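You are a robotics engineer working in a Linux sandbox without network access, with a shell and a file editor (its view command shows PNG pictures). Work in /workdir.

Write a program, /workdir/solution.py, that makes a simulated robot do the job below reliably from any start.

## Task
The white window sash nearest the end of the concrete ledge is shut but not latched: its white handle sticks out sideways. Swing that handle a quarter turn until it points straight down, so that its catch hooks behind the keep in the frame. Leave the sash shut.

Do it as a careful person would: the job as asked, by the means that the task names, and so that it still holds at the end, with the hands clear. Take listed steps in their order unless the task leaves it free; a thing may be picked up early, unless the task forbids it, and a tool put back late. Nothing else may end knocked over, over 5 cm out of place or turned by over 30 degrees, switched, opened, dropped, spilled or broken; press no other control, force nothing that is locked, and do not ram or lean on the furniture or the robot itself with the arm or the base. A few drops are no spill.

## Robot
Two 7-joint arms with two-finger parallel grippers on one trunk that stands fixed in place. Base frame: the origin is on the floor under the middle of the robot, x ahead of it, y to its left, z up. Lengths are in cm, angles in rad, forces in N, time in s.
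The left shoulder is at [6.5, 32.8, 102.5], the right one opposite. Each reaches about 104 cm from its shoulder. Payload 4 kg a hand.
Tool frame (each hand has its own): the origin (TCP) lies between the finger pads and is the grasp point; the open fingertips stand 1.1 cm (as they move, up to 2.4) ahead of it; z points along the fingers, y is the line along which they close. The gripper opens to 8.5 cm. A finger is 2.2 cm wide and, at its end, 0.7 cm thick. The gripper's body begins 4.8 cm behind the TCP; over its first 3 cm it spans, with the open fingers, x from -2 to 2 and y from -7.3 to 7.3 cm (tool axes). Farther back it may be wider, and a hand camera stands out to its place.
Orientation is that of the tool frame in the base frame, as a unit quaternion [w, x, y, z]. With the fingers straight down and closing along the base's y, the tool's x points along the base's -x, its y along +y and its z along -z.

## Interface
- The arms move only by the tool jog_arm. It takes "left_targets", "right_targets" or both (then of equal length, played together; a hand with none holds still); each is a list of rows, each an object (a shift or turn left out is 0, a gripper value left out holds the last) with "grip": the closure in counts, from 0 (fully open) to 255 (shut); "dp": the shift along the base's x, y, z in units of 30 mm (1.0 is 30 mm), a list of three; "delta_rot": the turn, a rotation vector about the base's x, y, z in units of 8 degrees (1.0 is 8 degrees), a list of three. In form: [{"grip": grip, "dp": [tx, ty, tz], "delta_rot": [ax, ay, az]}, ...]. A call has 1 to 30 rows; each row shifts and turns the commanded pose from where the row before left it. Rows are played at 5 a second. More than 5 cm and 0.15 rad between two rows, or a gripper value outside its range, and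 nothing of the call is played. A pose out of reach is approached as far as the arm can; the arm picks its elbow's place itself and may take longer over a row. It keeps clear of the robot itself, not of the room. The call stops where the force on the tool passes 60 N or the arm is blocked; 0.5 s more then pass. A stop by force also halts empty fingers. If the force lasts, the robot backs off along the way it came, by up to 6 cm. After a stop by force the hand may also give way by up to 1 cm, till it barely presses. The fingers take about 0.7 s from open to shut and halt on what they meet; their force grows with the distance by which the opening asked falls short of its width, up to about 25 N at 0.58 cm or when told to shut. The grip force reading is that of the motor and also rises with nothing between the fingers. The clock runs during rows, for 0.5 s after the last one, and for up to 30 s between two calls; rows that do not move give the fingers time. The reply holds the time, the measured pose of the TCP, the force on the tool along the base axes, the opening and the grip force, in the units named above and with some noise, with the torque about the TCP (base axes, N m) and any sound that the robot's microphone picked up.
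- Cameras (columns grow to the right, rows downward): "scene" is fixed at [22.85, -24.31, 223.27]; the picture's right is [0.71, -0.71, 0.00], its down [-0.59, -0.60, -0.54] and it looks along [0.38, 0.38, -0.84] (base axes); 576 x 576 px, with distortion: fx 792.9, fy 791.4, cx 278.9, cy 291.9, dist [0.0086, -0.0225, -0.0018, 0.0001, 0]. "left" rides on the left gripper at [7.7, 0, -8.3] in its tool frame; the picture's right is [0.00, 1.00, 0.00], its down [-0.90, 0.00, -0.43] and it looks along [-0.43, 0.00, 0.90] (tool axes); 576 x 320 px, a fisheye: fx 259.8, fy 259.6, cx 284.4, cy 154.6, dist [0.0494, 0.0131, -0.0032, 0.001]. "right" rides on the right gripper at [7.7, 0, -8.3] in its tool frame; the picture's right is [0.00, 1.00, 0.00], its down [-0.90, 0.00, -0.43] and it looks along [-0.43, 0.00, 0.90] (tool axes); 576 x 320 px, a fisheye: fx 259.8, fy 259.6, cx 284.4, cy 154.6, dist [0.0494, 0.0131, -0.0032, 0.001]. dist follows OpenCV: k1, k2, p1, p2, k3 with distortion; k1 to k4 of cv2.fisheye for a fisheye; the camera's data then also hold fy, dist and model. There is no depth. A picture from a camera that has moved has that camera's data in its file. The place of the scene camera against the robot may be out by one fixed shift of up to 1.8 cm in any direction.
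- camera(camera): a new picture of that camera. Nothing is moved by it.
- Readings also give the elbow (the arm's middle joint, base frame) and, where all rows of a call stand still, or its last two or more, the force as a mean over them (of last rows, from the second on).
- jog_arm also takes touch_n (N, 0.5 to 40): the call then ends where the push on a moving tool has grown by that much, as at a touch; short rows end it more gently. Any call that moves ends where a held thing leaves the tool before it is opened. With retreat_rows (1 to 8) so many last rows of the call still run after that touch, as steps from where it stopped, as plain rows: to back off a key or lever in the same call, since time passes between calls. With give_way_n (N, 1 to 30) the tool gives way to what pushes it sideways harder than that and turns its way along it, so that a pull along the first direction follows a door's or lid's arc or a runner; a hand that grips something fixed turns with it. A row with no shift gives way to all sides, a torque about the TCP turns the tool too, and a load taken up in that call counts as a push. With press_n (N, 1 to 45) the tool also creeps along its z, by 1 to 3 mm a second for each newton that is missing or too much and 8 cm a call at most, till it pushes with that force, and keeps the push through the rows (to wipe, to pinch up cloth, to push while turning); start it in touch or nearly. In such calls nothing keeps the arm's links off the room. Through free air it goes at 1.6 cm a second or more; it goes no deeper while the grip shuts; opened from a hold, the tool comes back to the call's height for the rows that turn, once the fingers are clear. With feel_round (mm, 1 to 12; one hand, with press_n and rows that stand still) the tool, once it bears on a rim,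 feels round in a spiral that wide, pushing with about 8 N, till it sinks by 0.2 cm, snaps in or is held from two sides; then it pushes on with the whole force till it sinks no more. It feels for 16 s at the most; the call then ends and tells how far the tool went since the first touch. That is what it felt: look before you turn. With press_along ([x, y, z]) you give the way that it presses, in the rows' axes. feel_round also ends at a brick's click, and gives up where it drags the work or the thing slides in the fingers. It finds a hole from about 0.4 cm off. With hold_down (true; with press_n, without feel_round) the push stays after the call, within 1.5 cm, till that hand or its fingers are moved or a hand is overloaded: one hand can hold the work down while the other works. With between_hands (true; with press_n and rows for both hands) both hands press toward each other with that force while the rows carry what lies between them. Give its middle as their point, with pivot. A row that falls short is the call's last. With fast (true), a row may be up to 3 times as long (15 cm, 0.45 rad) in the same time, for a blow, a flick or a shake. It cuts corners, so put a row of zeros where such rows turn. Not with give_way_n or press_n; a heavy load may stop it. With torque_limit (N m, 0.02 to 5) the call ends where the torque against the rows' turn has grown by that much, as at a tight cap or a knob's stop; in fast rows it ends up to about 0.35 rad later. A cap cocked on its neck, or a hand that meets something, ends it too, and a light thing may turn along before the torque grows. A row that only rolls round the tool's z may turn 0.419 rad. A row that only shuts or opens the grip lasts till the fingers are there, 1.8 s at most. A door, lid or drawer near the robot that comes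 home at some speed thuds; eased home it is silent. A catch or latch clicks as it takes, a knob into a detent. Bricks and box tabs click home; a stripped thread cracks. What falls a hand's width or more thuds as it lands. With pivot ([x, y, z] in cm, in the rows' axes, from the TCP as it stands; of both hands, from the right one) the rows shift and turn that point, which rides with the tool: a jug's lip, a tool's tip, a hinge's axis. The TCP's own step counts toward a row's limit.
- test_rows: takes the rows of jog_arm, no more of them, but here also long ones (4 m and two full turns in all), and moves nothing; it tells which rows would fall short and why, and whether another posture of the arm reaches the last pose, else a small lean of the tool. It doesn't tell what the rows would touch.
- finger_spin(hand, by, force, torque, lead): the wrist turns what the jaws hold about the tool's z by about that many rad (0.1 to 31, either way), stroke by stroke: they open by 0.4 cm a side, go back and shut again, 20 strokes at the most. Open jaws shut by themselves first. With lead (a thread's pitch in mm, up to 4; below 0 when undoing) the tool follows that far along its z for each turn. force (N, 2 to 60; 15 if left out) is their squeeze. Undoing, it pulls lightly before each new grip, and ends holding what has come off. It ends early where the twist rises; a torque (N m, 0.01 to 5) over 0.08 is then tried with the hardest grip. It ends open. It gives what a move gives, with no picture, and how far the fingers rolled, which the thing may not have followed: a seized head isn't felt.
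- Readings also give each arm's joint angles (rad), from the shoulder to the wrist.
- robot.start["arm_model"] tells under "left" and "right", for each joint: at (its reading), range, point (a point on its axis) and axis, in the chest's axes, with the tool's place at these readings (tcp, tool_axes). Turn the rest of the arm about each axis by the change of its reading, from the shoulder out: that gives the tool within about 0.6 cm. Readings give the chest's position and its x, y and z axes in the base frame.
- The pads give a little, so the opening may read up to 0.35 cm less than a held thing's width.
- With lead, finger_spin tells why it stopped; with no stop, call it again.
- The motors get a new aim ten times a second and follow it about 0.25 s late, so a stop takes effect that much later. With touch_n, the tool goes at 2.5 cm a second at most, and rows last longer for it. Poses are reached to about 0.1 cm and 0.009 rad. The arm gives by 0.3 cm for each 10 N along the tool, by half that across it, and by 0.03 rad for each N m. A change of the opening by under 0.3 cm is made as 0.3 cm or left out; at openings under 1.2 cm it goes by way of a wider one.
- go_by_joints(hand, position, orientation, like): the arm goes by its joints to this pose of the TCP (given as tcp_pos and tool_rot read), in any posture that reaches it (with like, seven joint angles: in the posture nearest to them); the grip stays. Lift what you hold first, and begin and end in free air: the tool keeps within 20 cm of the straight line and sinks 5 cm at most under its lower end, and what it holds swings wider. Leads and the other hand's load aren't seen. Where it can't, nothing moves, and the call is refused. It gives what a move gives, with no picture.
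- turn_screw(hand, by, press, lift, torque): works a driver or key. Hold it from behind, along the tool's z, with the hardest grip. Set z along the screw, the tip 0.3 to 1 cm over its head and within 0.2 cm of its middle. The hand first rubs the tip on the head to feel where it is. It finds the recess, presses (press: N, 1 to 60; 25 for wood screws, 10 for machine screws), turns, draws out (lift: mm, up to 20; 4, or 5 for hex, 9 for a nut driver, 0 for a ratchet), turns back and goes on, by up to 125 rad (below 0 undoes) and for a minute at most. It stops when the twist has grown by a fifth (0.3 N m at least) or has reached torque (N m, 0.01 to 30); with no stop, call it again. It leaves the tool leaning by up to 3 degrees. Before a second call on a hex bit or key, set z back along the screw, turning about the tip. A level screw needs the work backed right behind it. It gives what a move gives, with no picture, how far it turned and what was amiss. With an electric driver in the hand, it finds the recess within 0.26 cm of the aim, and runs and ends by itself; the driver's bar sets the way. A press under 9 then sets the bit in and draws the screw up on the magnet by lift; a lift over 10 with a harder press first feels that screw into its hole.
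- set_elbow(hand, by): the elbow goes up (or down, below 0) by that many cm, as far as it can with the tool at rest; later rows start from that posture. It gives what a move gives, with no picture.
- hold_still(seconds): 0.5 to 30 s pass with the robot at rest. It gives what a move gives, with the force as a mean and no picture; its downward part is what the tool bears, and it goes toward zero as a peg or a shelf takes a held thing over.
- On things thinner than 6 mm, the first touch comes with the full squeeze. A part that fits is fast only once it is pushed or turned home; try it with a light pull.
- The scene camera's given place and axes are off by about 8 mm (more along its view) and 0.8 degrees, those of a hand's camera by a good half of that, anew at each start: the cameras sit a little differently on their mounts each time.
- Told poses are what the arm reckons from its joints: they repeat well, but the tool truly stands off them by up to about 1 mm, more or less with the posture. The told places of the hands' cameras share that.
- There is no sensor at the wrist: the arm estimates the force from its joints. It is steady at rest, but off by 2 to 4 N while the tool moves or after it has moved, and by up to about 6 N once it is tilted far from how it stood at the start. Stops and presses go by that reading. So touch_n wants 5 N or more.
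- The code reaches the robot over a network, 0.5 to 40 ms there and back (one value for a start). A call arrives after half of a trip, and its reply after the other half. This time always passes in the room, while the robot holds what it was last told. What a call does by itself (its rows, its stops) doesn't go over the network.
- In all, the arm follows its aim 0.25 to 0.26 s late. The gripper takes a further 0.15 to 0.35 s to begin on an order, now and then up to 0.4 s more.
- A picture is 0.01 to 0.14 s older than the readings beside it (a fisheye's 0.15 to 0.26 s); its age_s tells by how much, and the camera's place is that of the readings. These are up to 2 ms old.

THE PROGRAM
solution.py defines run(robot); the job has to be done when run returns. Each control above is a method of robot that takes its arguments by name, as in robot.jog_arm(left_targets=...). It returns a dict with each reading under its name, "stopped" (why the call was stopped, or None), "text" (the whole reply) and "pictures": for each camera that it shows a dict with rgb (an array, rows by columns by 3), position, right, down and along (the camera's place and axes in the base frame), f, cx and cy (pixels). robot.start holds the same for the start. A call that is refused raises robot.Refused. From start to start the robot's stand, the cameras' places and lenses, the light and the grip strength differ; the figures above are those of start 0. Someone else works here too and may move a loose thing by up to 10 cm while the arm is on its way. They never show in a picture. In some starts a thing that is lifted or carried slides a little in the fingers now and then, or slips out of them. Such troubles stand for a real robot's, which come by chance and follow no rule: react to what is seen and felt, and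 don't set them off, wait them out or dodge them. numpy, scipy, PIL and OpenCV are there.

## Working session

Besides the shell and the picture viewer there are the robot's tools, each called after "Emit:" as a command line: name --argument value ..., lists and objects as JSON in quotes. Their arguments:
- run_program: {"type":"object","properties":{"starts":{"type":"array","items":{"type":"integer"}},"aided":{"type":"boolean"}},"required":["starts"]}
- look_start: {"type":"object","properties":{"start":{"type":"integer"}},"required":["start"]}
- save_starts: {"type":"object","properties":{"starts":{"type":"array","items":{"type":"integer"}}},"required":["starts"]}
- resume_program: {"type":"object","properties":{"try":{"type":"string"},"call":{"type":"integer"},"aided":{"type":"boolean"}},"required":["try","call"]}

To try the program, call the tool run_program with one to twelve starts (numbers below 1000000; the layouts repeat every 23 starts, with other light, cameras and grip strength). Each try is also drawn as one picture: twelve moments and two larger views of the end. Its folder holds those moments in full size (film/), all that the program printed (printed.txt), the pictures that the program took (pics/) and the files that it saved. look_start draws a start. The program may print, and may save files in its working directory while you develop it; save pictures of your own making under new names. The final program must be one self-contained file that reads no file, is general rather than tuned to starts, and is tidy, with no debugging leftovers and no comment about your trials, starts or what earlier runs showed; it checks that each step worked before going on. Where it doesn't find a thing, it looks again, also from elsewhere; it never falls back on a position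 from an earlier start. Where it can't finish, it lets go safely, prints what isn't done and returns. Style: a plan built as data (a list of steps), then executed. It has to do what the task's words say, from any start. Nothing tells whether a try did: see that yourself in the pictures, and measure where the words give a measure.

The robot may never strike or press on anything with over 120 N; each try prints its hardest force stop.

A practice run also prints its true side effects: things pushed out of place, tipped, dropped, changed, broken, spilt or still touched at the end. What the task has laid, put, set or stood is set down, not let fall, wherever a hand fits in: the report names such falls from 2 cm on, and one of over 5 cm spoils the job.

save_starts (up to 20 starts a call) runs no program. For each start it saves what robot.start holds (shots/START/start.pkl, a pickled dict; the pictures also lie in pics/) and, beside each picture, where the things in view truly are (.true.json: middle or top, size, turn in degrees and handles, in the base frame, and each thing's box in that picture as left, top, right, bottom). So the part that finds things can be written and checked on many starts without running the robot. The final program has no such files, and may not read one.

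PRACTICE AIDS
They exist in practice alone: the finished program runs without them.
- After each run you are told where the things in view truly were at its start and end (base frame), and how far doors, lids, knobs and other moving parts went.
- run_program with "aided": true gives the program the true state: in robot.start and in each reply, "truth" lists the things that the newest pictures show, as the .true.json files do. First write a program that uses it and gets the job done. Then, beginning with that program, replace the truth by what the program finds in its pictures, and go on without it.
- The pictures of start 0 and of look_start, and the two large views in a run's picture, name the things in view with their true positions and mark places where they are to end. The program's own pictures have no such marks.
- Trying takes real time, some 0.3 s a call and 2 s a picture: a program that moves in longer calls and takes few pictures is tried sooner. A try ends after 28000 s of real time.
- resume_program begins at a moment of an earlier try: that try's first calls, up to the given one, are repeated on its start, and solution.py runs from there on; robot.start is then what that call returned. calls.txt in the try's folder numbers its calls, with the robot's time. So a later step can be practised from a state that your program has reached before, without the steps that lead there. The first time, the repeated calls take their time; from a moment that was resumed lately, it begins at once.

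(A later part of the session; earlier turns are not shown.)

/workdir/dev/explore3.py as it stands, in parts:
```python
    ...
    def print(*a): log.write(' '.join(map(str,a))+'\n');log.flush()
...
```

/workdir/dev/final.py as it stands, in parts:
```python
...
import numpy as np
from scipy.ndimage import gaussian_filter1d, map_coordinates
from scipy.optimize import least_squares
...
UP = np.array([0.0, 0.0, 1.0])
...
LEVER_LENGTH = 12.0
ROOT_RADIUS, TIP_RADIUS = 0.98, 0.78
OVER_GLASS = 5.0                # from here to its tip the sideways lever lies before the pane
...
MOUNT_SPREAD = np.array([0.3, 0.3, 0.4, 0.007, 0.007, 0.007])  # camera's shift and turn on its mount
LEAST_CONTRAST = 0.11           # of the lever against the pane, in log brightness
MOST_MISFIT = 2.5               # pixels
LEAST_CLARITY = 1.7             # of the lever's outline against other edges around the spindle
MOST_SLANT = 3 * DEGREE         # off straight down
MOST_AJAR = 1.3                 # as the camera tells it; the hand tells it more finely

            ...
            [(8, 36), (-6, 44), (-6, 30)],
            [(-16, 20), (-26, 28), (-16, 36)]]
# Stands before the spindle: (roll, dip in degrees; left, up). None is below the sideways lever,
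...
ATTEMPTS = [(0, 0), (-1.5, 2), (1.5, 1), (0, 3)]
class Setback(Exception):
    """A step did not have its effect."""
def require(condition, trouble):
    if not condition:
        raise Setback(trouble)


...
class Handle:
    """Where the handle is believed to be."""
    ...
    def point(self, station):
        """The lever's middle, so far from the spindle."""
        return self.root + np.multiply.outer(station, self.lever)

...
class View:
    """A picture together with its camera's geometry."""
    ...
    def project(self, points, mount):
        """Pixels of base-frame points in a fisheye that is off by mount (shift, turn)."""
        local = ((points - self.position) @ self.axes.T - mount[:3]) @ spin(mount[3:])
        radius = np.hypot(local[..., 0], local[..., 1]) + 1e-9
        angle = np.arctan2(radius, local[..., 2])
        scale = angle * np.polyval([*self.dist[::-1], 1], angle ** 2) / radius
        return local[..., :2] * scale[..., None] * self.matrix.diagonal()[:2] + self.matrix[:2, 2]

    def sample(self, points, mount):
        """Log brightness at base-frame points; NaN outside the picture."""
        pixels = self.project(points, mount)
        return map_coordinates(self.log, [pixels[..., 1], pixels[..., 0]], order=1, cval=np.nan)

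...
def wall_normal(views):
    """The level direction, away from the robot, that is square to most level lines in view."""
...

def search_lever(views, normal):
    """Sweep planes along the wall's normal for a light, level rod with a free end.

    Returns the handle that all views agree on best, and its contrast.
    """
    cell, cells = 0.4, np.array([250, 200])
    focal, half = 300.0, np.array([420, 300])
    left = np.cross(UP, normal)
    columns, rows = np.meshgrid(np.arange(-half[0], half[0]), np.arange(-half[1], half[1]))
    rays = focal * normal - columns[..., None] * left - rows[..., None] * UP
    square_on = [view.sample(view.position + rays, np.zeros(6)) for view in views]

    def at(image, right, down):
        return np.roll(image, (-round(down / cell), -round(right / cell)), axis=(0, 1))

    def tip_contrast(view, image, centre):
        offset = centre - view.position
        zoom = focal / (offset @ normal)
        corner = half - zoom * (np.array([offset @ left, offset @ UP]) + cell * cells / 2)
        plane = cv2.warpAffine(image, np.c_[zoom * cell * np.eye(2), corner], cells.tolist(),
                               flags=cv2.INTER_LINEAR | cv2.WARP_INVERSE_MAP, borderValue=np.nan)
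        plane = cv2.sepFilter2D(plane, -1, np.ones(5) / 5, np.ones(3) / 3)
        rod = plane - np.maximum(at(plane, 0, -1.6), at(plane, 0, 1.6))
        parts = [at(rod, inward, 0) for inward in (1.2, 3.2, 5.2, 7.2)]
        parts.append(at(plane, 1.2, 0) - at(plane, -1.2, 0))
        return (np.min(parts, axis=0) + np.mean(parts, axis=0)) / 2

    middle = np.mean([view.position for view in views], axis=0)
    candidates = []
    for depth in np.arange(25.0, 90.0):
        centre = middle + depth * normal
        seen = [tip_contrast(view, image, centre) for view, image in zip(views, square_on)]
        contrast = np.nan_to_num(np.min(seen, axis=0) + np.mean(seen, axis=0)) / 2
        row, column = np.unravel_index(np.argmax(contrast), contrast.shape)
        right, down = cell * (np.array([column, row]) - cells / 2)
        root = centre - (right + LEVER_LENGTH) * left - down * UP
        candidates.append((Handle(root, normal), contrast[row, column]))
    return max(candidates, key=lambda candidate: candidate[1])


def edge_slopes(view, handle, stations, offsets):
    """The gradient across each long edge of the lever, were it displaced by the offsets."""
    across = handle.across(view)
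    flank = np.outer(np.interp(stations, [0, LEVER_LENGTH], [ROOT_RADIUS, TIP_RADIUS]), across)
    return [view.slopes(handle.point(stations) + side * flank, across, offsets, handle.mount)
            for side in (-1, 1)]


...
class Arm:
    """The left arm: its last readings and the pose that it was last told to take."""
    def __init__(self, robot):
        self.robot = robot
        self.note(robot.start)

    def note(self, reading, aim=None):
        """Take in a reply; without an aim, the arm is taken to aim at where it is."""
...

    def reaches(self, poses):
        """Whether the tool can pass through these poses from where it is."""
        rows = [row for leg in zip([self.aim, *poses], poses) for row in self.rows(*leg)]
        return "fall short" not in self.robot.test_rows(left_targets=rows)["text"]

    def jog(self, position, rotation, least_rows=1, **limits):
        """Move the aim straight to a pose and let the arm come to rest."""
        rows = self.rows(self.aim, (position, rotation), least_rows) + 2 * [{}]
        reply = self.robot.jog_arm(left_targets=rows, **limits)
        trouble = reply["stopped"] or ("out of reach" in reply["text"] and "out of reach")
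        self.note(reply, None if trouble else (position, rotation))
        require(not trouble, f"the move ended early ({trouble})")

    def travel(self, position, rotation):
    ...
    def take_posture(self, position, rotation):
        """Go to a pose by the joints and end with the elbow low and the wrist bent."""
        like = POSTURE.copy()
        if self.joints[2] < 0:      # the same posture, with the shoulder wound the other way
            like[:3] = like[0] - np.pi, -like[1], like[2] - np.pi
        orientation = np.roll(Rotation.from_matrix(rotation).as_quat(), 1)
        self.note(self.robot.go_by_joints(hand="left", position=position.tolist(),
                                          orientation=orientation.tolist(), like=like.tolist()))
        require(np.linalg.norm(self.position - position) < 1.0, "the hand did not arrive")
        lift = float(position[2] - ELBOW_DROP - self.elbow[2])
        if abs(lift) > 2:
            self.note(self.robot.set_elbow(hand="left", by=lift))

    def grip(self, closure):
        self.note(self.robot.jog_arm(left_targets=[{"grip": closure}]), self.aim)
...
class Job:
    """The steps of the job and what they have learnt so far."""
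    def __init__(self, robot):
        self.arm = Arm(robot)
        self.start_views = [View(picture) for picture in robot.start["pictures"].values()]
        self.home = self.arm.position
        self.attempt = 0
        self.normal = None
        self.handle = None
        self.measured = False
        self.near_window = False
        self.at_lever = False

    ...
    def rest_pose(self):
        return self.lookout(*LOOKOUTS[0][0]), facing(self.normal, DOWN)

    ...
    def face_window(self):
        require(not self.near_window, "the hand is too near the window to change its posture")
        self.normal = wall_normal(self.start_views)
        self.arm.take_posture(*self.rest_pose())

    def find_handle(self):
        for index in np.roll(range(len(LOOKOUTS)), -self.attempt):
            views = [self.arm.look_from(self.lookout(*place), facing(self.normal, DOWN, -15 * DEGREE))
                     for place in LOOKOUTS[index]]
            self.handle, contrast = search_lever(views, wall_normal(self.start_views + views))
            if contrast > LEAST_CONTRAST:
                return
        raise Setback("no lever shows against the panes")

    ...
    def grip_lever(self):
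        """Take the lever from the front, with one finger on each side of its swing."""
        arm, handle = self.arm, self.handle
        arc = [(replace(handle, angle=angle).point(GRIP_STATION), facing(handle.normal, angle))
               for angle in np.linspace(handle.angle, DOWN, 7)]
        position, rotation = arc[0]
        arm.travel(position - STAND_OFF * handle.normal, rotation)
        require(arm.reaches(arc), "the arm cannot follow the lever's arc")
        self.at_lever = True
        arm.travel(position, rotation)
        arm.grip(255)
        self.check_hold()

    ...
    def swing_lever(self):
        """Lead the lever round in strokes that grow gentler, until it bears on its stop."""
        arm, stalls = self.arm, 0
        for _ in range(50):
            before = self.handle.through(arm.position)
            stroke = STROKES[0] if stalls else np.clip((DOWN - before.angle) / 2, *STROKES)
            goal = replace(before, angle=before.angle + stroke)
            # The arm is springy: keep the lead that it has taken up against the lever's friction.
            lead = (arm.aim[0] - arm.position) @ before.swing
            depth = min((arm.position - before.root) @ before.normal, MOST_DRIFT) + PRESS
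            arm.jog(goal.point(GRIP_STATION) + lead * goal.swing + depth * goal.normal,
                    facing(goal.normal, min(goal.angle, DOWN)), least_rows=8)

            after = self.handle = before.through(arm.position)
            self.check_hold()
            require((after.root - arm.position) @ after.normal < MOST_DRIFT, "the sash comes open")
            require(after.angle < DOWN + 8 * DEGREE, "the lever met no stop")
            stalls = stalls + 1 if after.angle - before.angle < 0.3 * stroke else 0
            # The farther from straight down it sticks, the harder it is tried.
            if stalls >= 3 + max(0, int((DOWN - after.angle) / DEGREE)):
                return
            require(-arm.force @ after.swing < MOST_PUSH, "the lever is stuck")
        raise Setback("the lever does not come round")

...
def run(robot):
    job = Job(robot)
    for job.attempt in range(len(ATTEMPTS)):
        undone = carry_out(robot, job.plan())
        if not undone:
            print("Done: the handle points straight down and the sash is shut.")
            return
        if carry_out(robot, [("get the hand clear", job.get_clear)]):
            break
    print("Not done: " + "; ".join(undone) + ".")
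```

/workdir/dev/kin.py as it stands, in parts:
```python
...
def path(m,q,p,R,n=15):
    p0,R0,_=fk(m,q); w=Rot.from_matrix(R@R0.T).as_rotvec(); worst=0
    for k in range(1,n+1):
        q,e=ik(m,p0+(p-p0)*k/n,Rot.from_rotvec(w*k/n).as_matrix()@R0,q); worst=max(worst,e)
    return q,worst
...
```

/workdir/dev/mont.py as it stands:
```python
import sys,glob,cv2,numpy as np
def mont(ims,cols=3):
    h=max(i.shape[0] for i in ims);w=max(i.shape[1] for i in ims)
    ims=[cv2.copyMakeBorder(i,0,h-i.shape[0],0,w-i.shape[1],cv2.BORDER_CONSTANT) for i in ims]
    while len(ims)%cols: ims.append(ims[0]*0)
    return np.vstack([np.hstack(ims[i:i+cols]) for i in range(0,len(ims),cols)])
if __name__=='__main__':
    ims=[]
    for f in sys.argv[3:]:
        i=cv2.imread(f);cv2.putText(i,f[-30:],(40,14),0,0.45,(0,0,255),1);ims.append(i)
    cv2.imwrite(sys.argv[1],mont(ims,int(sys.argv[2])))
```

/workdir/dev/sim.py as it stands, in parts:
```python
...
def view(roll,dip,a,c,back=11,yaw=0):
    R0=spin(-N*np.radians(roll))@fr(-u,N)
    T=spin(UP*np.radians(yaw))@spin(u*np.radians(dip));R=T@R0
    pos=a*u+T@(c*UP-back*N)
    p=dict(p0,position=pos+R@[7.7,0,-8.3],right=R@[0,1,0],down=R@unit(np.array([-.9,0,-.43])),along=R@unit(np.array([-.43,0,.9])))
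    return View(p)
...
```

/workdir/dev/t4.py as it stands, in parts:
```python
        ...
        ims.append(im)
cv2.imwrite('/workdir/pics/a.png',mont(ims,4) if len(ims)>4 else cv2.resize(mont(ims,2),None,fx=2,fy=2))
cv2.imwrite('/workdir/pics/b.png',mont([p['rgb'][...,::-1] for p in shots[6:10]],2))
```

```bash
cd /workdir && for d in runs/015*; do echo $d; grep '##' $d/log.txt | sed 's/array//g; s/##//' | cut -c1-110; done; grep -l heard runs/015*/log.txt; echo; head -16 runs/015_start1/log.txt | cut -c1-330; echo; grep -B34 -A5 "blocked" runs/015_start43/log.txt | cut -c1-150; echo; grep -B8 -A3 read_lever runs/015_start6/log.txt | head -14| cut -c1-150
```

```text
runs/015_start1
 search_lever (([ 0.38, -0.4 ,  0.68]), 'contrast 0.192', 'az 0.40') 0.3s
 search_lever (([1.03, 0.59, 0.37]), 'contrast 0.270', 'az 0.40') 0.3s
 search_lever (([ 0.28, -1.34,  0.84]), 'contrast 0.279', 'az 0.40') 0.3s
 fit_handle (([ 0.02,  0.26, -0.19]), 'ang 0.0 misfit 0.76', ([0.18, 0.14, 0.14]), ([-0.14,  0.23, -0.39])) 0.
 read_lever ang 69.5 ajar 0.60 clarity 3.43 0.6s
 read_lever ang 90.0 ajar 0.70 clarity 3.20 0.6s
 search_lever (([-57.42,  -4.1 ,   7.76]), 'contrast 0.110', 'az 0.40') 0.3s
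 search_lever (([-57.72,  -3.12,   7.87]), 'contrast 0.163', 'az 0.40') 0.4s
 search_lever (([-55.85,  -3.12,   7.55]), 'contrast 0.116', 'az 0.40') 0.3s
runs/015_start43
 search_lever (([ 0.21, -1.43,  0.75]), 'contrast 0.187', 'az 0.60') 0.3s
 search_lever (([ 0.48, -1.45,  0.83]), 'contrast 0.251', 'az 0.60') 0.4s
 search_lever (([ 0.12, -1.44,  0.64]), 'contrast 0.206', 'az 0.60') 0.3s
 fit_handle (([ 0.22,  0.26, -0.19]), 'ang 0.0 misfit 0.82', ([-0.02,  0.25,  0.1 ]), ([-0.15,  0.08, -0.08]))
 read_lever ang 79.5 ajar 0.85 clarity 3.71 0.6s
 read_lever ang 90.0 ajar 0.65 clarity 3.42 0.7s
 read_lever ang 90.0 ajar 0.75 clarity 3.49 0.6s
 search_lever (([-71.54,   9.32,  22.09]), 'contrast 0.122', 'az 0.60') 0.3s
 search_lever (([ 35.35,   4.2 , -17.02]), 'contrast 0.138', 'az 0.60') 0.3s
 search_lever (([-51.21,  -2.89,   7.87]), 'contrast 0.187', 'az 0.60') 0.3s
runs/015_start52
 search_lever (([ 0.35, -1.18,  0.28]), 'contrast 0.163', 'az 0.30') 0.3s
 search_lever (([ 1.02,  0.78, -0.04]), 'contrast 0.254', 'az 0.30') 0.4s
 search_lever (([ 0.21, -1.21,  0.2 ]), 'contrast 0.194', 'az 0.30') 0.3s
 fit_handle (([-0.05,  0.26, -0.05]), 'ang 0.0 misfit 0.61', ([ 0.54, -0.02, -0.18]), ([ 0.01,  0.24, -0.17]))
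 read_lever ang 23.0 ajar 0.00 clarity 3.09 0.6s
 read_lever ang 90.5 ajar 0.20 clarity 3.56 0.6s
 search_lever (([-47.38,  -0.84,   6.89]), 'contrast 0.126', 'az 0.30') 0.3s
 search_lever (([-70.5 ,   8.3 ,  23.07]), 'contrast 0.086', 'az 0.30') 0.3s
 search_lever (([ 40.01,  -7.26, -16.8 ]), 'contrast 0.133', 'az 0.30') 0.3s
runs/015_start6
 search_lever (([-0.22,  0.72,  0.32]), 'contrast 0.228', 'az 0.50') 0.3s
 search_lever (([0.04, 0.65, 0.4 ]), 'contrast 0.246', 'az 0.50') 0.3s
 search_lever (([0.05, 0.7 , 0.6 ]), 'contrast 0.261', 'az 0.50') 0.3s
 fit_handle (([-0.05,  0.18, -0.07]), 'ang 0.0 misfit 0.83', ([-0.02,  0.12, -0.24]), ([-0.13,  0.02, -0.8 ]))
 read_lever ang 53.0 ajar 0.15 clarity 3.20 0.6s
 read_lever ang 90.5 ajar 0.25 clarity 3.82 0.6s
 search_lever (([-72.23,   8.54,  22.96]), 'contrast 0.115', 'az 0.50') 0.3s
 search_lever (([-57.76,  10.38, -20.16]), 'contrast 0.142', 'az 0.50') 0.4s
 search_lever (([-46.79,  -3.8 ,   7.54]), 'contrast 0.199', 'az 0.50') 0.3s
runs/015_start52/log.txt

0.0 None [ -3.46 -53.61 -25.89] F [0. 0. 0.] w 8.53 [90.0] [-1.9 -0.3 -1.4  1.6 -0.3  1.6 -2.7] [  9.  19. 142.] 
12.9 None [ -3.44 -49.65  -5.86] F [-0.07  2.05  1.2 ] w 8.53 [90.0] [-2.2  0.8 -2.1  2.1 -0.9  0.7  1.5] [-13.  56. 132.] []
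17.5 None [ -3.4  -49.62  -5.89] F [1.41 0.57 1.7 ] w 8.53 [90.0] [-1.6  1.3 -2.6  2.1  0.9  0.6 -0.2] [  3.  73. 115.] []
19.0 None [ -3.45 -49.62  -5.88] F [-0.92  1.63  0.7 ] w 8.53 [90.0] [-1.7  1.3 -2.3  2.3  1.2  0.1 -0.4] [ -0.  73. 113.] []
25.5 None [-15.45 -49.46   1.06] F [1.2 2.9 1. ] w 8.53 [90.0] [-2.   1.  -2.7  2.3  1.  -0.  -0.6] [-11.  64. 124.] []
32.0 None [ -3.48 -49.58   8.12] F [0.42 2.4  0.4 ] w 8.53 [90.0] [-1.5  1.2 -2.6  1.9  1.   0.4 -0.3] [  5.  72. 119.] []
## search_lever (array([ 0.38, -0.4 ,  0.68]), 'contrast 0.192', 'az 0.40') 0.3s
36.6 None [  4.54 -49.71  10.12] F [1.77 3.75 1.2 ] w 8.53 [90.0] [-1.4  1.3 -2.6  1.7  1.   0.6 -0.1] [ 13.  72. 116.] []
44.0 None [ -9.5  -49.52  18.08] F [1.06 2.05 1.8 ] w 8.53 [90.0] [-1.6  1.  -2.8  1.7  1.   0.6 -0.4] [  4.  67. 127.] []
50.6 None [ -9.52 -49.56   4.14] F [-0.21  2.76  1.6 ] w 8.53 [90.0] [-1.8  1.1 -2.6  2.1  1.1  0.2 -0.5] [ -3.  70. 121.] []
## search_lever (array([1.03, 0.59, 0.37]), 'contrast 0.270', 'az 0.40') 0.3s
57.0 None [-19.13 -49.48  -5.61] F [0.42 2.4  0.4 ] w 8.53 [90.0] [-2.3  1.  -2.6  2.5  1.  -0.4 -0.6] [-18.  58. 126.] ['left hand out of reach, approached as far as the arm can: row 4 (row 4: joint 4 at its end (1 is at the shoulder); short by 0.5 cm and 0.0 rad)']
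61.4 None [ -3.43 -49.66  -5.88] F [ 1.48  1.06 -0.5 ] w 8.53 [90.0] [-1.9  1.1 -2.3  2.1  0.   0.4  0.7] [ -8.  67. 123.] []
64.2 None [ -3.44 -49.63  -5.88] F [-1.06  1.34  0.4 ] w 8.53 [90.0] [-1.6  1.3 -2.6  2.1  1.   0.6 -0.3] [  4.  73. 114.] []
72.2 None [  4.55 -49.65  10.08] F [0.42 0.85 1.4 ] w 8.53 [90.0] [-1.4  1.2 -2.6  1.7  1.   0.6 -0.1] [ 12.  72. 116.] []
79.6 None [ -9.42 -49.47  18.13] F [-0.21  1.06  0.1 ] w 8.53 [90.0] [-1.6  1.  -2.8  1.7  0.9  0.6 -0.4] [  4.  67. 127.] []

101.5 None [ 9.77 -4.12 -0.27] F [ 3.11 -0.99 -1.7 ] w 8.51 [90.0] [ 2.9 -1.3  0.7  1.2  1.9  0.9  1.4] [ 45.  42. 114.] []
103.0 None [ 9.79 -4.17 -0.01] F [3.54 0.28 3.1 ] w 1.63 [90.0] [ 2.9 -1.3  0.7  1.2  1.9  0.9  1.4] [ 45.  42. 114.] []
105.5 None [ 9.7  -4.12 -1.03] F [ 6.22 -3.68  9.1 ] w 1.68 [83.9] [ 2.9 -1.3  0.7  1.2  2.   0.9  1.2] [ 46.  42. 113.] []
108.1 None [ 9.48 -4.1  -2.38] F [ 7.57 -2.76 13.4 ] w 1.63 [76.1] [ 2.9 -1.4  0.7  1.2  2.   0.9  1.1] [ 46.  42. 111.] []
110.6 None [ 8.97 -4.11 -3.82] F [ 8.06 -1.13 14.3 ] w 1.63 [67.0] [ 2.9 -1.4  0.7  1.3  2.1  0.9  0.9] [ 47.  42. 109.] []
113.1 None [ 8.22 -4.09 -5.28] F [11.31 -0.57 14.4 ] w 1.63 [57.5] [ 2.9 -1.5  0.7  1.4  2.1  1.   0.7] [ 47.  42. 108.] []
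115.6 None [ 7.21 -4.09 -6.57] F [11.17 -2.55 12.2 ] w 1.63 [47.7] [ 2.9 -1.5  0.7  1.4  2.2  0.9  0.5] [ 47.  42. 107.] []
118.1 None [ 6.05 -4.1  -7.71] F [11.67 -3.32 10.9 ] w 1.63 [38.2] [ 2.9 -1.5  0.7  1.5  2.2  0.9  0.3] [ 47.  42. 106.] []
120.7 None [ 4.65 -4.08 -8.6 ] F [12.52 -4.45  6.7 ] w 1.63 [28.6] [ 2.9 -1.5  0.7  1.5  2.3  1.   0.1] [ 47.  41. 106.] []
123.2 None [ 3.17 -4.09 -9.25] F [12.66 -5.3   4.3 ] w 1.68 [19.0] [ 2.9 -1.5  0.7  1.5  2.3  1.  -0.2] [ 47.  41. 106.] []
125.7 None [ 1.77 -4.1  -9.62] F [14.35 -7.57  2.7 ] w 1.68 [10.6] [ 2.9 -1.5  0.8  1.6  2.3  1.  -0.4] [ 47.  41. 106.] []
127.8 None [ 1.76 -4.09 -9.62] F [ 3.04 -5.59  0.4 ] w 1.63 [10.5] [ 2.9 -1.5  0.8  1.6  2.3  1.  -0.4] [ 47.  41. 106.] []
129.9 None [ 1.75 -4.09 -9.62] F [3.75 0.21 0.5 ] w 8.48 [10.5] [ 2.9 -1.5  0.8  1.6  2.3  1.  -0.4] [ 47.  41. 106.] []
135.4 None [  1.8  -15.    -9.71] F [ 2.69  0.99 -0.5 ] w 8.48 [10.5] [ 2.7 -1.5  0.7  1.9  2.2  1.1 -0.5] [ 45.  48. 105.] []
150.2 None [  1.73 -49.71  -5.96] F [ 1.84  0.99 -0.5 ] w 8.48 [10.5] [ 2.1 -1.4 -0.   2.1  1.4  1.5 -0.6] [ 29.  68. 108.] []
164.7 None [  1.68 -49.65  -5.87] F [3.46 0.64 0.3 ] w 8.48 [10.5] [-1.9  1.1 -2.3  2.1  0.   0.4  0.6] [ -7.  68. 122.] []
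167.5 None [  1.68 -49.62  -5.88] F [ 3.11 -0.42 -0.7 ] w 8.48 [10.5] [-1.6  1.3 -2.6  2.1  1.   0.6 -0.2] [  4.  73. 114.] []
182.5 None [ -1.39 -15.04  -1.19] F [ 3.04 -1.06 -1.1 ] w 8.48 [10.5] [-0.8  0.4 -1.5  1.7  1.  -0.2 -0.6] [ 17.  46. 141.] []
186.2 None [ -8.37 -14.99  -1.17] F [3.04 0.49 0.2 ] w 8.48 [10.5] [-0.8  0.2 -1.4  1.7  0.8 -0.3 -0.6] [ 11.  39. 144.] []
193.2 None [  6.63 -15.15  -1.19] F [ 3.39  1.41 -0.6 ] w 8.48 [10.5] [-0.8  0.8 -1.7  1.5  1.3  0.2 -0.5] [ 26.  55. 132.] []
## read_lever ang 79.5 ajar 0.85 clarity 3.71 0.6s
198.5 None [  1.83 -15.05  -9.51] F [ 3.11 -0.99  0.5 ] w 8.48 [10.5] [-0.7  0.4 -1.1  1.8  0.9 -0.4 -0.3] [ 19.  45. 141.] []
203.9 None [ 1.92 -4.04 -9.6 ] F [ 2.33 -0.64 -1.3 ] w 8.48 [10.5] [-0.3  0.6 -0.9  1.5  0.8 -0.3 -0.1] [ 28.  40. 138.] []
205.6 None [ 1.85 -4.05 -9.58] F [ 0.57 -1.41 -0.3 ] w 1.63 [10.5] [-0.3  0.6 -0.9  1.5  0.8 -0.3 -0.1] [ 28.  40. 138.] []
208.1 None [ 1.83 -4.02 -9.55] F [  6.65 -10.32   0.5 ] w 1.79 [10.5] [-0.3  0.6 -0.9  1.5  0.7 -0.3 -0.1] [ 27.  40. 138.] []
210.6 None [ 1.82 -4.01 -9.56] F [ 9.48 -8.77  1.5 ] w 1.73 [10.4] [-0.3  0.6 -0.9  1.5  0.7 -0.3 -0.1] [ 27.  39. 138.] []
213.2 None [ 1.75 -4.03 -9.58] F [ 13.29 -10.32   2.7 ] w 1.73 [10.0] [-0.2  0.6 -0.9  1.5  0.7 -0.3 -0.1] [ 27.  39. 138.] []
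215.7 None [ 1.51 -4.04 -9.61] F [15.06 -8.41  2.1 ] w 1.68 [8.6] [-0.2  0.6 -0.8  1.5  0.7 -0.3 -0.1] [ 27.  39. 139.] []
218.2 None [ 0.95 -4.01 -9.71] F [15.27 -6.36  2.5 ] w 1.63 [5.3] [-0.2  0.5 -0.9  1.5  0.6 -0.3 -0.1] [ 27.  39. 139.] []
220.7 None [ 0.59 -4.02 -9.74] F [16.69 -9.19  1.8 ] w 1.63 [3.2] [-0.2  0.5 -0.8  1.6  0.6 -0.3 -0.1] [ 26.  38. 139.] []
223.2 None [ 0.23 -4.01 -9.74] F [ 17.04 -11.81   1.5 ] w 1.63 [1.1] [-0.2  0.5 -0.8  1.6  0.6 -0.3 -0.1] [ 26.  38. 139.] []
225.8 None [ 0.07 -3.99 -9.72] F [ 19.94 -10.04   1.3 ] w 1.63 [0.1] [-0.2  0.5 -0.8  1.6  0.6 -0.3 -0.1] [ 26.  38. 139.] []
228.3 None [ 0.06 -3.98 -9.72] F [23.12 -8.56  0.3 ] w 1.63 [-0.0] [-0.2  0.5 -0.8  1.6  0.5 -0.3 -0.1] [ 26.  38. 139.] []
230.8 None [ 0.06 -3.97 -9.72] F [27.93 -8.13  1.  ] w 1.63 [-0.0] [-0.2  0.5 -0.8  1.6  0.5 -0.3 -0.1] [ 26.  37. 139.] []
233.8 stopped in row 10 (left hand): the arm was blocked (hand on something outside); the commanded pose is now the measured one [ 0.06 -3.97 -9.72] F
235.9 None [ 0.07 -3.96 -9.72] F [ 6.43 -1.91 -0.4 ] w 1.63 [-0.0] [-0.2  0.5 -0.8  1.6  0.5 -0.3 -0.1] [ 26.  37. 139.] ['stops so far: 1']
237.4 None [-0.04 -3.95 -9.73] F [ 2.9  -0.35  0.1 ] w 8.51 [0.0] [-0.2  0.5 -0.8  1.6  0.5 -0.3 -0.1] [ 26.  37. 139.] ['stops so far: 1']
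242.8 None [ -0.25 -14.98  -9.68] F [ 2.19 -0.78 -0.5 ] w 8.51 [0.0] [-0.6  0.3 -1.   1.9  0.7 -0.5 -0.3] [ 17.  41. 142.] ['stops so far: 1']
257.7 None [  1.47 -49.62  -5.84] F [ 2.05  1.34 -0.1 ] w 8.51 [0.0] [-1.5 -0.2 -0.4  2.1  1.6 -1.9 -1.2] [  5.  26. 144.] ['stops so far: 1']
272.0 None [  1.69 -49.69  -5.87] F [ 3.04 -0.21 -0.2 ] w 8.51 [0.0] [-2.2  0.8 -2.1  2.1 -0.9  0.7  1.5] [-13.  56. 132.] ['stops so far: 1']

123.0 None [ 5.73 -4.11 -7.5 ] F [ 0.92  1.2  -0.3 ] w 8.48 [37.4] [ 2.9 -1.5  0.8  1.5  2.3  1.   0.1] [ 47.  40. 108.] []
128.4 None [  5.63 -15.13  -7.57] F [ 0.42  2.69 -1.6 ] w 8.48 [37.4] [ 2.8 -1.5  0.7  1.8  2.2  1.2 -0. ] [ 45.  48. 108.] []
143.1 None [  6.7  -49.57  -5.93] F [ 2.12  3.96 -2.2 ] w 8.48 [37.4] [ 2.2 -1.4 -0.1  2.1  1.4  1.5 -0.7] [ 31.  66. 108.] []
155.9 None [  6.63 -49.58  -5.9 ] F [ 2.12  1.98 -2.  ] w 8.48 [37.4] [-1.9  1.1 -2.3  2.1  0.   0.4  0.6] [ -8.  67. 123.] []
158.8 None [  6.63 -49.63  -5.88] F [0.85 3.11 0.  ] w 8.48 [37.4] [-1.6  1.3 -2.6  2.1  1.   0.6 -0.3] [  4.  73. 114.] []
173.7 None [  1.43 -15.1   -2.02] F [ 1.41  0.57 -1.6 ] w 8.48 [37.4] [-0.8  0.3 -1.4  1.7  1.  -0.2 -0.6] [ 14.  44. 142.] []
177.5 None [ -5.51 -15.01  -2.01] F [ 1.2   1.91 -1.2 ] w 8.48 [37.4] [-0.7  0.1 -1.3  1.8  0.8 -0.3 -0.6] [  9.  37. 144.] []
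184.4 None [  9.43 -15.12  -2.08] F [0.28 3.11 0.1 ] w 8.48 [37.4] [-0.8  0.7 -1.6  1.6  1.2  0.  -0.5] [ 23.  53. 136.] []
## read_lever ang 53.0 ajar 0.15 clarity 3.20 0.6s
188.6 None [  5.66 -15.15  -7.75] F [ 0.28  2.12 -0.3 ] w 8.48 [37.4] [-0.7  0.3 -1.1  1.8  1.  -0.5  0. ] [ 16.  42. 142.] []
194.0 None [ 5.74 -4.13 -7.67] F [0.07 2.05 0.  ] w 8.48 [37.4] [-0.2  0.5 -0.9  1.5  0.8 -0.3  0.2] [ 26.  39. 139.] []
195.7 None [ 5.79 -4.15 -7.63] F [2.62 3.18 0.9 ] w 1.65 [37.3] [-0.2  0.5 -0.9  1.5  0.8 -0.3  0.2] [ 26.  39. 139.] []
--
218.5 None [ 0.01 -4.07 -9.56] F [24.32 -5.8   1.9 ] w 1.65 [-0.0] [-0.1  0.5 -0.8  1.6  0.3 -0.4  0. ] [ 24.  36. 140.] []
```

```bash
cd /workdir && cat > dev/sets.py <<'EOF'
import sys,glob,pickle
sys.path.insert(0,'/workdir/dev')
from final import *
N=np.array([1,-1,0])/2**.5;u=np.cross(UP,N)
def sets():
    """(name, pivot, start pictures, three survey pictures, lever present)"""
    out=[]
    for d in sorted(glob.glob('/workdir/runs/009*')+glob.glob('/workdir/runs/012*')):
        t,shots=pickle.load(open(d+'/shots.pkl','rb'));P=pickle.load(open(d+'/startpics.pkl','rb'))
        out.append((d[14:],t['pivot'],list(P.values()),[p for tag,p,_ in shots if tag[0]=='s'],True))
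    for d in sorted(glob.glob('/workdir/runs/014*')+glob.glob('/workdir/runs/015*')):
        t,shots=pickle.load(open(d+'/shots.pkl','rb'))
        far=[i for i,p in enumerate(shots) if i>2 and (np.array(t['pivot'])-p['position'])@N>40]
        first=min(i for i in range(3,99) if i not in far)
        for k in range(0,len(far),3):
            out.append((d[14:]+f'.{k//3}',t['pivot'],shots[:3],[shots[i] for i in far[k:k+3]],far[k]<first))
    return out
EOF
cat > dev/t7.py <<'EOF'
from sets import *
from mont import mont
ims=[]
for name,piv,P,S,present in sets():
    if present or name.startswith('015_start52'): continue
    V=[View(p) for p in S];h,c=search_lever(V,wall_normal([View(p) for p in P]+V))
    if c<0.135: continue
    for v,p in zip(V,S):
        im=p['rgb'][...,::-1].copy();a,b=v.project(h.point(np.array([0,12.])),h.mount).astype(int)
        cv2.line(im,tuple(a.tolist()),tuple(b.tolist()),(0,0,255));cv2.putText(im,f'{name} {c:.2f}',(40,310),0,.5,(0,0,255));ims.append(im)
cv2.imwrite('/workdir/pics/a.png',mont(ims,3))
EOF
cd dev && python t7.py
```

```text
(no output)
```

View /workdir/pics/a.png

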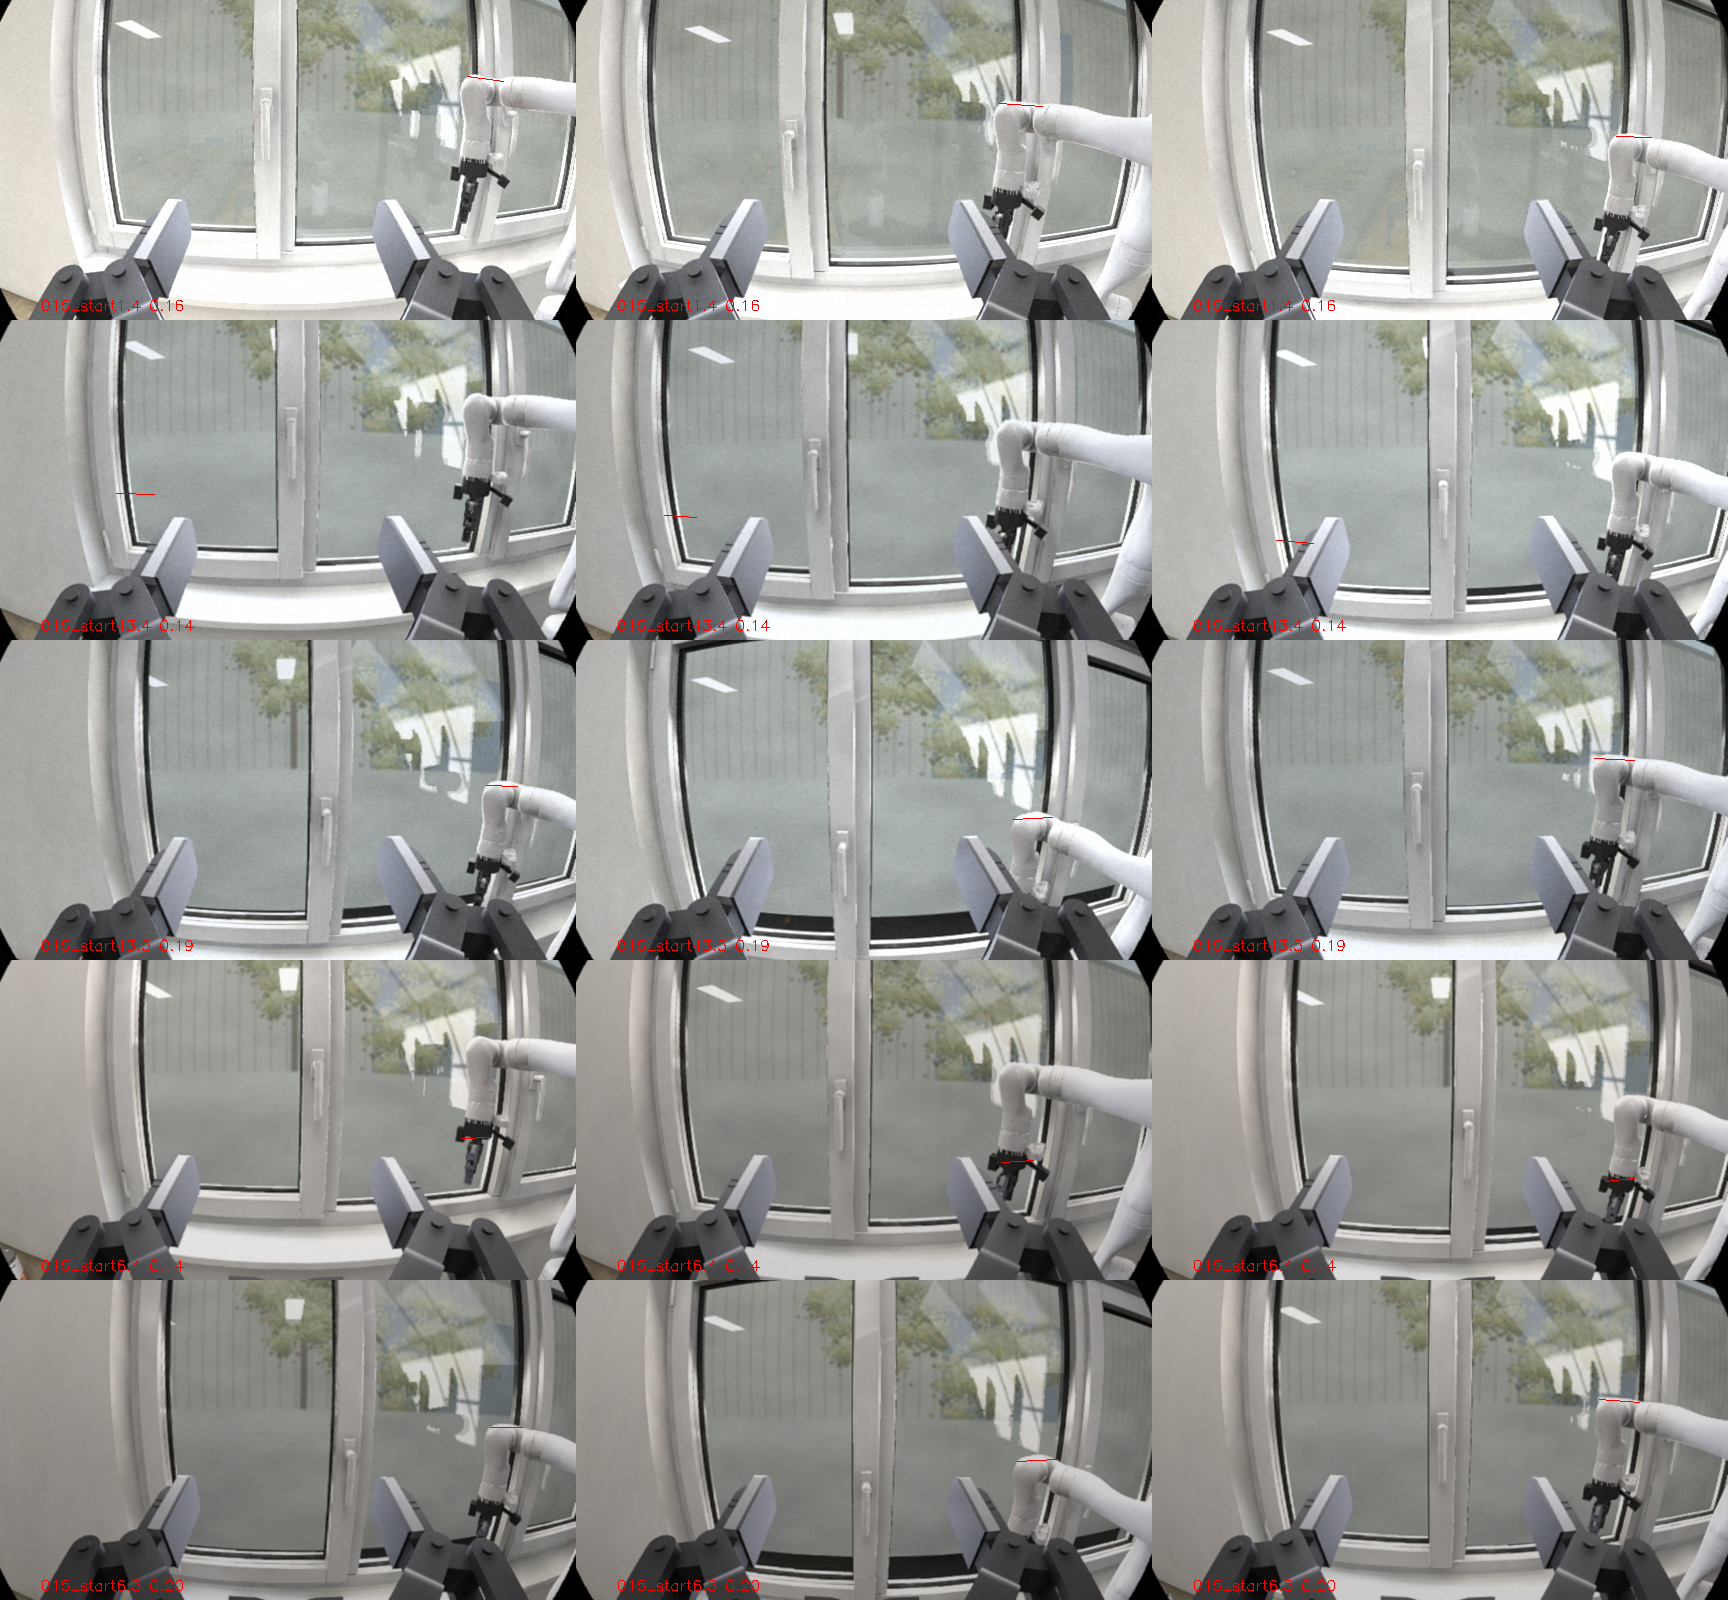

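```bash
cd /workdir && python - <<'EOF'
s=open('dev/final.py').read()
def rep(a,b):
    global s
    assert s.count(a)==1,(s.count(a),a)
    s=s.replace(a,b)
a=s.index('def search_lever');b=s.index('def edge_slopes')
s=s[:a]+'''def search_lever(views, normal):
    """Sweep planes along the wall's normal for a light, level rod with a free end.

    Returns the handle that all views agree on best, and how like a lever it looks (up to 1).
    """
    cell, cells = 0.4, np.array([250, 200])
    focal, half = 300.0, np.array([420, 300])
    left = np.cross(UP, normal)
    columns, rows = np.meshgrid(np.arange(-half[0], half[0]), np.arange(-half[1], half[1]))
    rays = focal * normal - columns[..., None] * left - rows[..., None] * UP
    square_on = [np.nan_to_num(view.sample(view.position + rays, np.zeros(6))) for view in views]

    # The pattern is the stretch of the lever before the pane, with bare pane around its tip.
    margin = round(2.8 / cell)
    rod = np.ones((round(2 * TIP_RADIUS / cell) - 1, round((LEVER_LENGTH - OVER_GLASS) / cell)))
    pattern = gaussian_filter(np.pad(rod, [(margin - 2, margin - 2), (margin, 0)]), 0.8)
    pattern = (pattern - pattern.mean()) / pattern.std()
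    tip = (margin, len(pattern) // 2)

    def likeness(view, image, centre):
        offset = centre - view.position
        zoom = focal / (offset @ normal)
        corner = half - zoom * (np.array([offset @ left, offset @ UP]) + cell * cells / 2)
        plane = cv2.warpAffine(image, np.c_[zoom * cell * np.eye(2), corner], cells.tolist(),
                               flags=cv2.INTER_LINEAR | cv2.WARP_INVERSE_MAP)
        mean, square = (cv2.blur(plane ** power, pattern.shape[::-1], anchor=tip) for power in (1, 2))
        match = cv2.filter2D(plane, -1, pattern / pattern.size, anchor=tip)
        return match / np.sqrt(square - mean ** 2 + GRAIN ** 2)

    middle = np.mean([view.position for view in views], axis=0)
    candidates = []
    for depth in np.arange(25.0, 90.0):
        centre = middle + depth * normal
        seen = [likeness(view, image, centre) for view, image in zip(views, square_on)]
        score = (np.min(seen, axis=0) + np.mean(seen, axis=0)) / 2
        row, column = np.unravel_index(np.argmax(score), score.shape)
        right, down = cell * (np.array([column, row]) - cells / 2)
        root = centre - (right + LEVER_LENGTH) * left - down * UP
        candidates.append((Handle(root, normal), score[row, column]))
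    return max(candidates, key=lambda candidate: candidate[1])


'''+s[b:]
rep("import gaussian_filter1d,","import gaussian_filter, gaussian_filter1d,")
rep("LEAST_CONTRAST = 0.11           # of the lever against the pane, in log brightness\n","GRAIN = 0.02                    # of the pictures, in log brightness\nLEAST_LIKENESS = 0.6            # correlation with the lever's pattern\n")
rep("self.handle, contrast = search","self.handle, likeness = search")
rep("if contrast > LEAST_CONTRAST","if likeness > LEAST_LIKENESS")
open('dev/final.py','w').write(s)
EOF
cat > dev/t8.py <<'EOF'
from sets import *
import time
np.set_printoptions(precision=1,suppress=True)
T=[];F=[];E=[]
for name,piv,P,S,present in sets():
    V=[View(p) for p in S];t0=time.time();h,c=search_lever(V,wall_normal([View(p) for p in P]+V))
    e=np.array([u,N,UP])@(h.root-np.array(piv)+4.3*N)
    (T if present else F).append((round(float(c),2),name,e))
    if present:E.append(e)
for x in sorted(T,key=lambda x:x[0])[:8]:print(*x)
print('median',np.median([x[0] for x in T]),len(T),np.mean(E,0),np.abs(E).max(0),time.time()-t0)
for x in sorted(F,key=lambda x:-x[0]):print('false',*x)
EOF
cd dev && python t8.py
```

```text
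0.75 015_start43.2 [-0.3 -1.4  0.6]
0.76 012_start43 [  3.7   9.6 -33.3]
0.76 015_start43.0 [ 0.2 -1.4  0.8]
0.77 014_start43.0 [ 0.2 -1.4  0.8]
0.8 012_start46 [0.9 0.7 0.7]
0.8 014_start6.0 [0.2 0.7 0.3]
0.81 014_start46.0 [0.9 0.7 0.8]
0.82 009_start5 [ 0.7 -0.4 -0. ]
median 0.85 44 [ 0.7  0.5 -1.8] [ 9.9 10.6 33.3] 0.8155996799468994
false 0.77 015_start1.4 [  1.6  10.5 -33.3]
false 0.76 015_start6.4 [  9.8  10.8 -33.4]
false 0.72 015_start52.5 [  3.3   9.9 -33.2]
false 0.71 015_start43.4 [  4.6  10.5 -33.4]
false 0.65 015_start6.5 [-48.   -1.8   7.1]
false 0.59 015_start52.3 [-47.   -1.8   7.3]
false 0.58 015_start52.4 [ -0.1   7.9 -32.1]
false 0.57 015_start43.5 [-50.4  -2.9   7.9]
false 0.54 015_start1.3 [-47.8   3.8 -32.2]
false 0.54 015_start6.3 [ -0.2   8.9 -32.2]
false 0.52 015_start1.5 [-65.1  -5.1   7.9]
false 0.44 015_start43.3 [-58.2 -15.8   7.3]
```

```bash
cd /workdir && python - <<'EOF'
s=open('dev/final.py').read()
def rep(a,b):
    global s
    assert s.count(a)==1,(s.count(a),a)
    s=s.replace(a,b)
a=s.index("    # The pattern is the stretch");b=s.index("    middle = np.mean([view.position")
s=s[:a]+'''    def at(image, right, down):
        return np.roll(image, (-round(down / cell), -round(right / cell)), axis=(0, 1))

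    def likeness(view, image, centre):
        """For a tip at each cell: the rod's weakest contrast, against the clutter around it."""
        offset = centre - view.position
        zoom = focal / (offset @ normal)
        corner = half - zoom * (np.array([offset @ left, offset @ UP]) + cell * cells / 2)
        plane = cv2.warpAffine(image, np.c_[zoom * cell * np.eye(2), corner], cells.tolist(),
                               flags=cv2.INTER_LINEAR | cv2.WARP_INVERSE_MAP)
        variance = cv2.blur(plane ** 2, (22, 11)) - cv2.blur(plane, (22, 11)) ** 2
        plane = cv2.blur(plane, (5, 3))
        rod = plane - np.maximum(at(plane, 0, -1.6), at(plane, 0, 1.6))
        contrasts = [at(rod, inward, 0) for inward in (1.2, 3.2, 5.2)]
        contrasts.append(at(plane, 1.2, 0) - at(plane, -1.2, 0))
        return np.min(contrasts, axis=0) / np.sqrt(at(variance, 2, 0) + GRAIN ** 2)

'''+s[b:]
rep("import gaussian_filter, gaussian_filter1d,","import gaussian_filter1d,")
open('dev/final.py','w').write(s)
EOF
cd dev && python t8.py
```

```text
1.54 009_start6 [-0.1  0.7  0.3]
1.55 015_start43.0 [ 0.2 -1.4  0.8]
1.56 014_start1.0 [ 0.8 -0.4  0.7]
1.56 015_start1.0 [ 0.8 -0.4  0.7]
1.59 014_start43.0 [1.  0.6 0.4]
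1.61 009_start5 [ 1.1 -0.4 -0. ]
1.65 015_start43.2 [ 0.1 -1.4  0.6]
1.7 012_start43 [ 0.4 -1.4  0.7]
median 1.88 44 [ 0.4 -0.3  0.5] [1.3 1.6 1.5] 0.3609886169433594
false 0.92 015_start6.5 [-46.8  -3.8   7.5]
false 0.9 015_start43.5 [-51.2  -2.9   7.9]
false 0.73 015_start52.3 [-48.6  -0.8   6.9]
false 0.67 015_start43.3 [-78.9  -3.6 -31.9]
false 0.59 015_start43.4 [-55.6 -11.8   7.4]
false 0.56 015_start1.4 [-58.9  -2.1   7.9]
false 0.54 015_start52.4 [-20.5   3.  -31.7]
false 0.53 015_start1.3 [ 14.6   3.4 -31.8]
false 0.45 015_start6.3 [-73.5   2.6 -31. ]
false 0.45 015_start6.4 [-53.5  -8.7   7. ]
false 0.4 015_start52.5 [  2.9  10.9 -32.8]
false 0.38 015_start1.5 [-55.9  -3.1   7.5]
```

```bash
cd /workdir && python - <<'EOF'
s=open('dev/final.py').read()
def rep(a,b):
    global s
    assert s.count(a)==1,(s.count(a),a)
    s=s.replace(a,b)
rep("LEAST_LIKENESS = 0.6            # correlation with the lever's pattern","LEAST_LIKENESS = 1.15           # the lever's contrast against the clutter around it")
rep("and how like a lever it looks (up to 1).","and how like a lever it looks.")
rep("MOST_AJAR = 1.3 ","MOST_AJAR = 1.5 ")
rep("[(-16, 20), (-26, 28), (-16, 36)]","[(-12, 28), (-24, 34), (-16, 42)]")
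rep("stalls >= 3 + max","stalls >= 2 + max")
rep('''        self.robot = robot
        self.note(robot.start)
''','''        self.robot = robot
        self.cramped = True     # whether it needs a fresh posture
        self.note(robot.start)
''')
rep('''    def reaches(self, poses):
        """Whether the tool can pass through these poses from where it is."""
        rows = [row for leg in zip([self.aim, *poses], poses) for row in self.rows(*leg)]
        return "fall short" not in self.robot.test_rows(left_targets=rows)["text"]
''','''    def check_reach(self, poses):
        """Make sure that the tool can pass through these poses from where it is."""
        rows = [row for leg in zip([self.aim, *poses], poses) for row in self.rows(*leg)]
        if "fall short" in self.robot.test_rows(left_targets=rows)["text"]:
            self.cramped = True
            raise Setback("the way is out of reach in this posture")
''')
rep('''        trouble = reply["stopped"] or ("out of reach" in reply["text"] and "out of reach")
''','''        trouble = reply["stopped"]
        if "out of reach" in reply["text"]:
            trouble, self.cramped = "out of reach", True
''')
rep('''            self.note(self.robot.set_elbow(hand="left", by=lift))
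''','''            self.note(self.robot.set_elbow(hand="left", by=lift))
        self.cramped = False
''')
rep('''        require(arm.reaches(arc), "the arm cannot follow the lever's arc")
''','''        arm.check_reach(arc)
''')
rep("self.start_views = [View","self.room_views = [View")
rep('''        require(not self.near_window, "the hand is too near the window to change its posture")
        self.normal = wall_normal(self.start_views)
        self.arm.take_posture(*self.rest_pose())
''','''        self.normal = wall_normal(self.room_views)
        if self.arm.cramped:
            self.arm.take_posture(*self.rest_pose())
''')
rep('''            self.handle, likeness = search_lever(views, wall_normal(self.start_views + views))
''','''            self.room_views += views
            self.normal = wall_normal(self.room_views)
            self.handle, likeness = search_lever(views, self.normal)
''')
rep('''    for job.attempt in range(len(ATTEMPTS)):
''','''    for attempt in range(len(ATTEMPTS)):
        job.attempt = attempt
''')
open('dev/final.py','w').write(s)
EOF
cat > dev/faults.py <<'EOF'

def EXTRA(robot, L):
    G = globals()
    mode = int(np.argmin([abs(robot.start['truth'][0]['pivot'][0] - x) for x in (70.6, 74.2, 77.7)]))
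    print('mode', mode)
    n = {'search': 0, 'fit': 0, 'reach': 0, 'grip': 0}
    sl, fh, cr, gl = G['search_lever'], G['fit_handle'], Arm.check_reach, Job.grip_lever
    def search(views, normal):
        h, c = sl(views, normal); n['search'] += 1
        if mode == 2 and n['search'] <= 2: c = 0                      # only the third lookouts count
        if mode == 0 and n['search'] == 1: h = replace(h, root=h.root + 25 * h.normal + 15 * h.left)   # false hit behind the glass
        return h, c
    def fit(views, h):
        n['fit'] += 1
        if mode == 0 and n['fit'] == 1:                               # a false hit on bare glass
            r = fh(views, replace(h, root=h.root + 6 * UP)); return r
        return fh(views, h)
    def reach(self, poses):
        n['reach'] += 1
        cr(self, poses + ([(poses[-1][0] + np.array([0, 0, 60.]), poses[-1][1])][:0]))
        if mode == 2 and n['reach'] == 1: self.cramped = True; raise Setback('injected reach')
    def grip(self):
        if mode == 1:                                                 # always grips beside the lever
            keep = self.handle; self.handle = replace(keep, root=keep.root + 7 * keep.left)
            try: gl(self)
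            finally: self.handle = keep
        else: gl(self)
    G['search_lever'], G['fit_handle'], Arm.check_reach, Job.grip_lever = search, fit, reach, grip
EOF
cat dev/final.py dev/tail.py dev/faults.py > solution.py && python -c "import solution"
```

```text
(no output)
```

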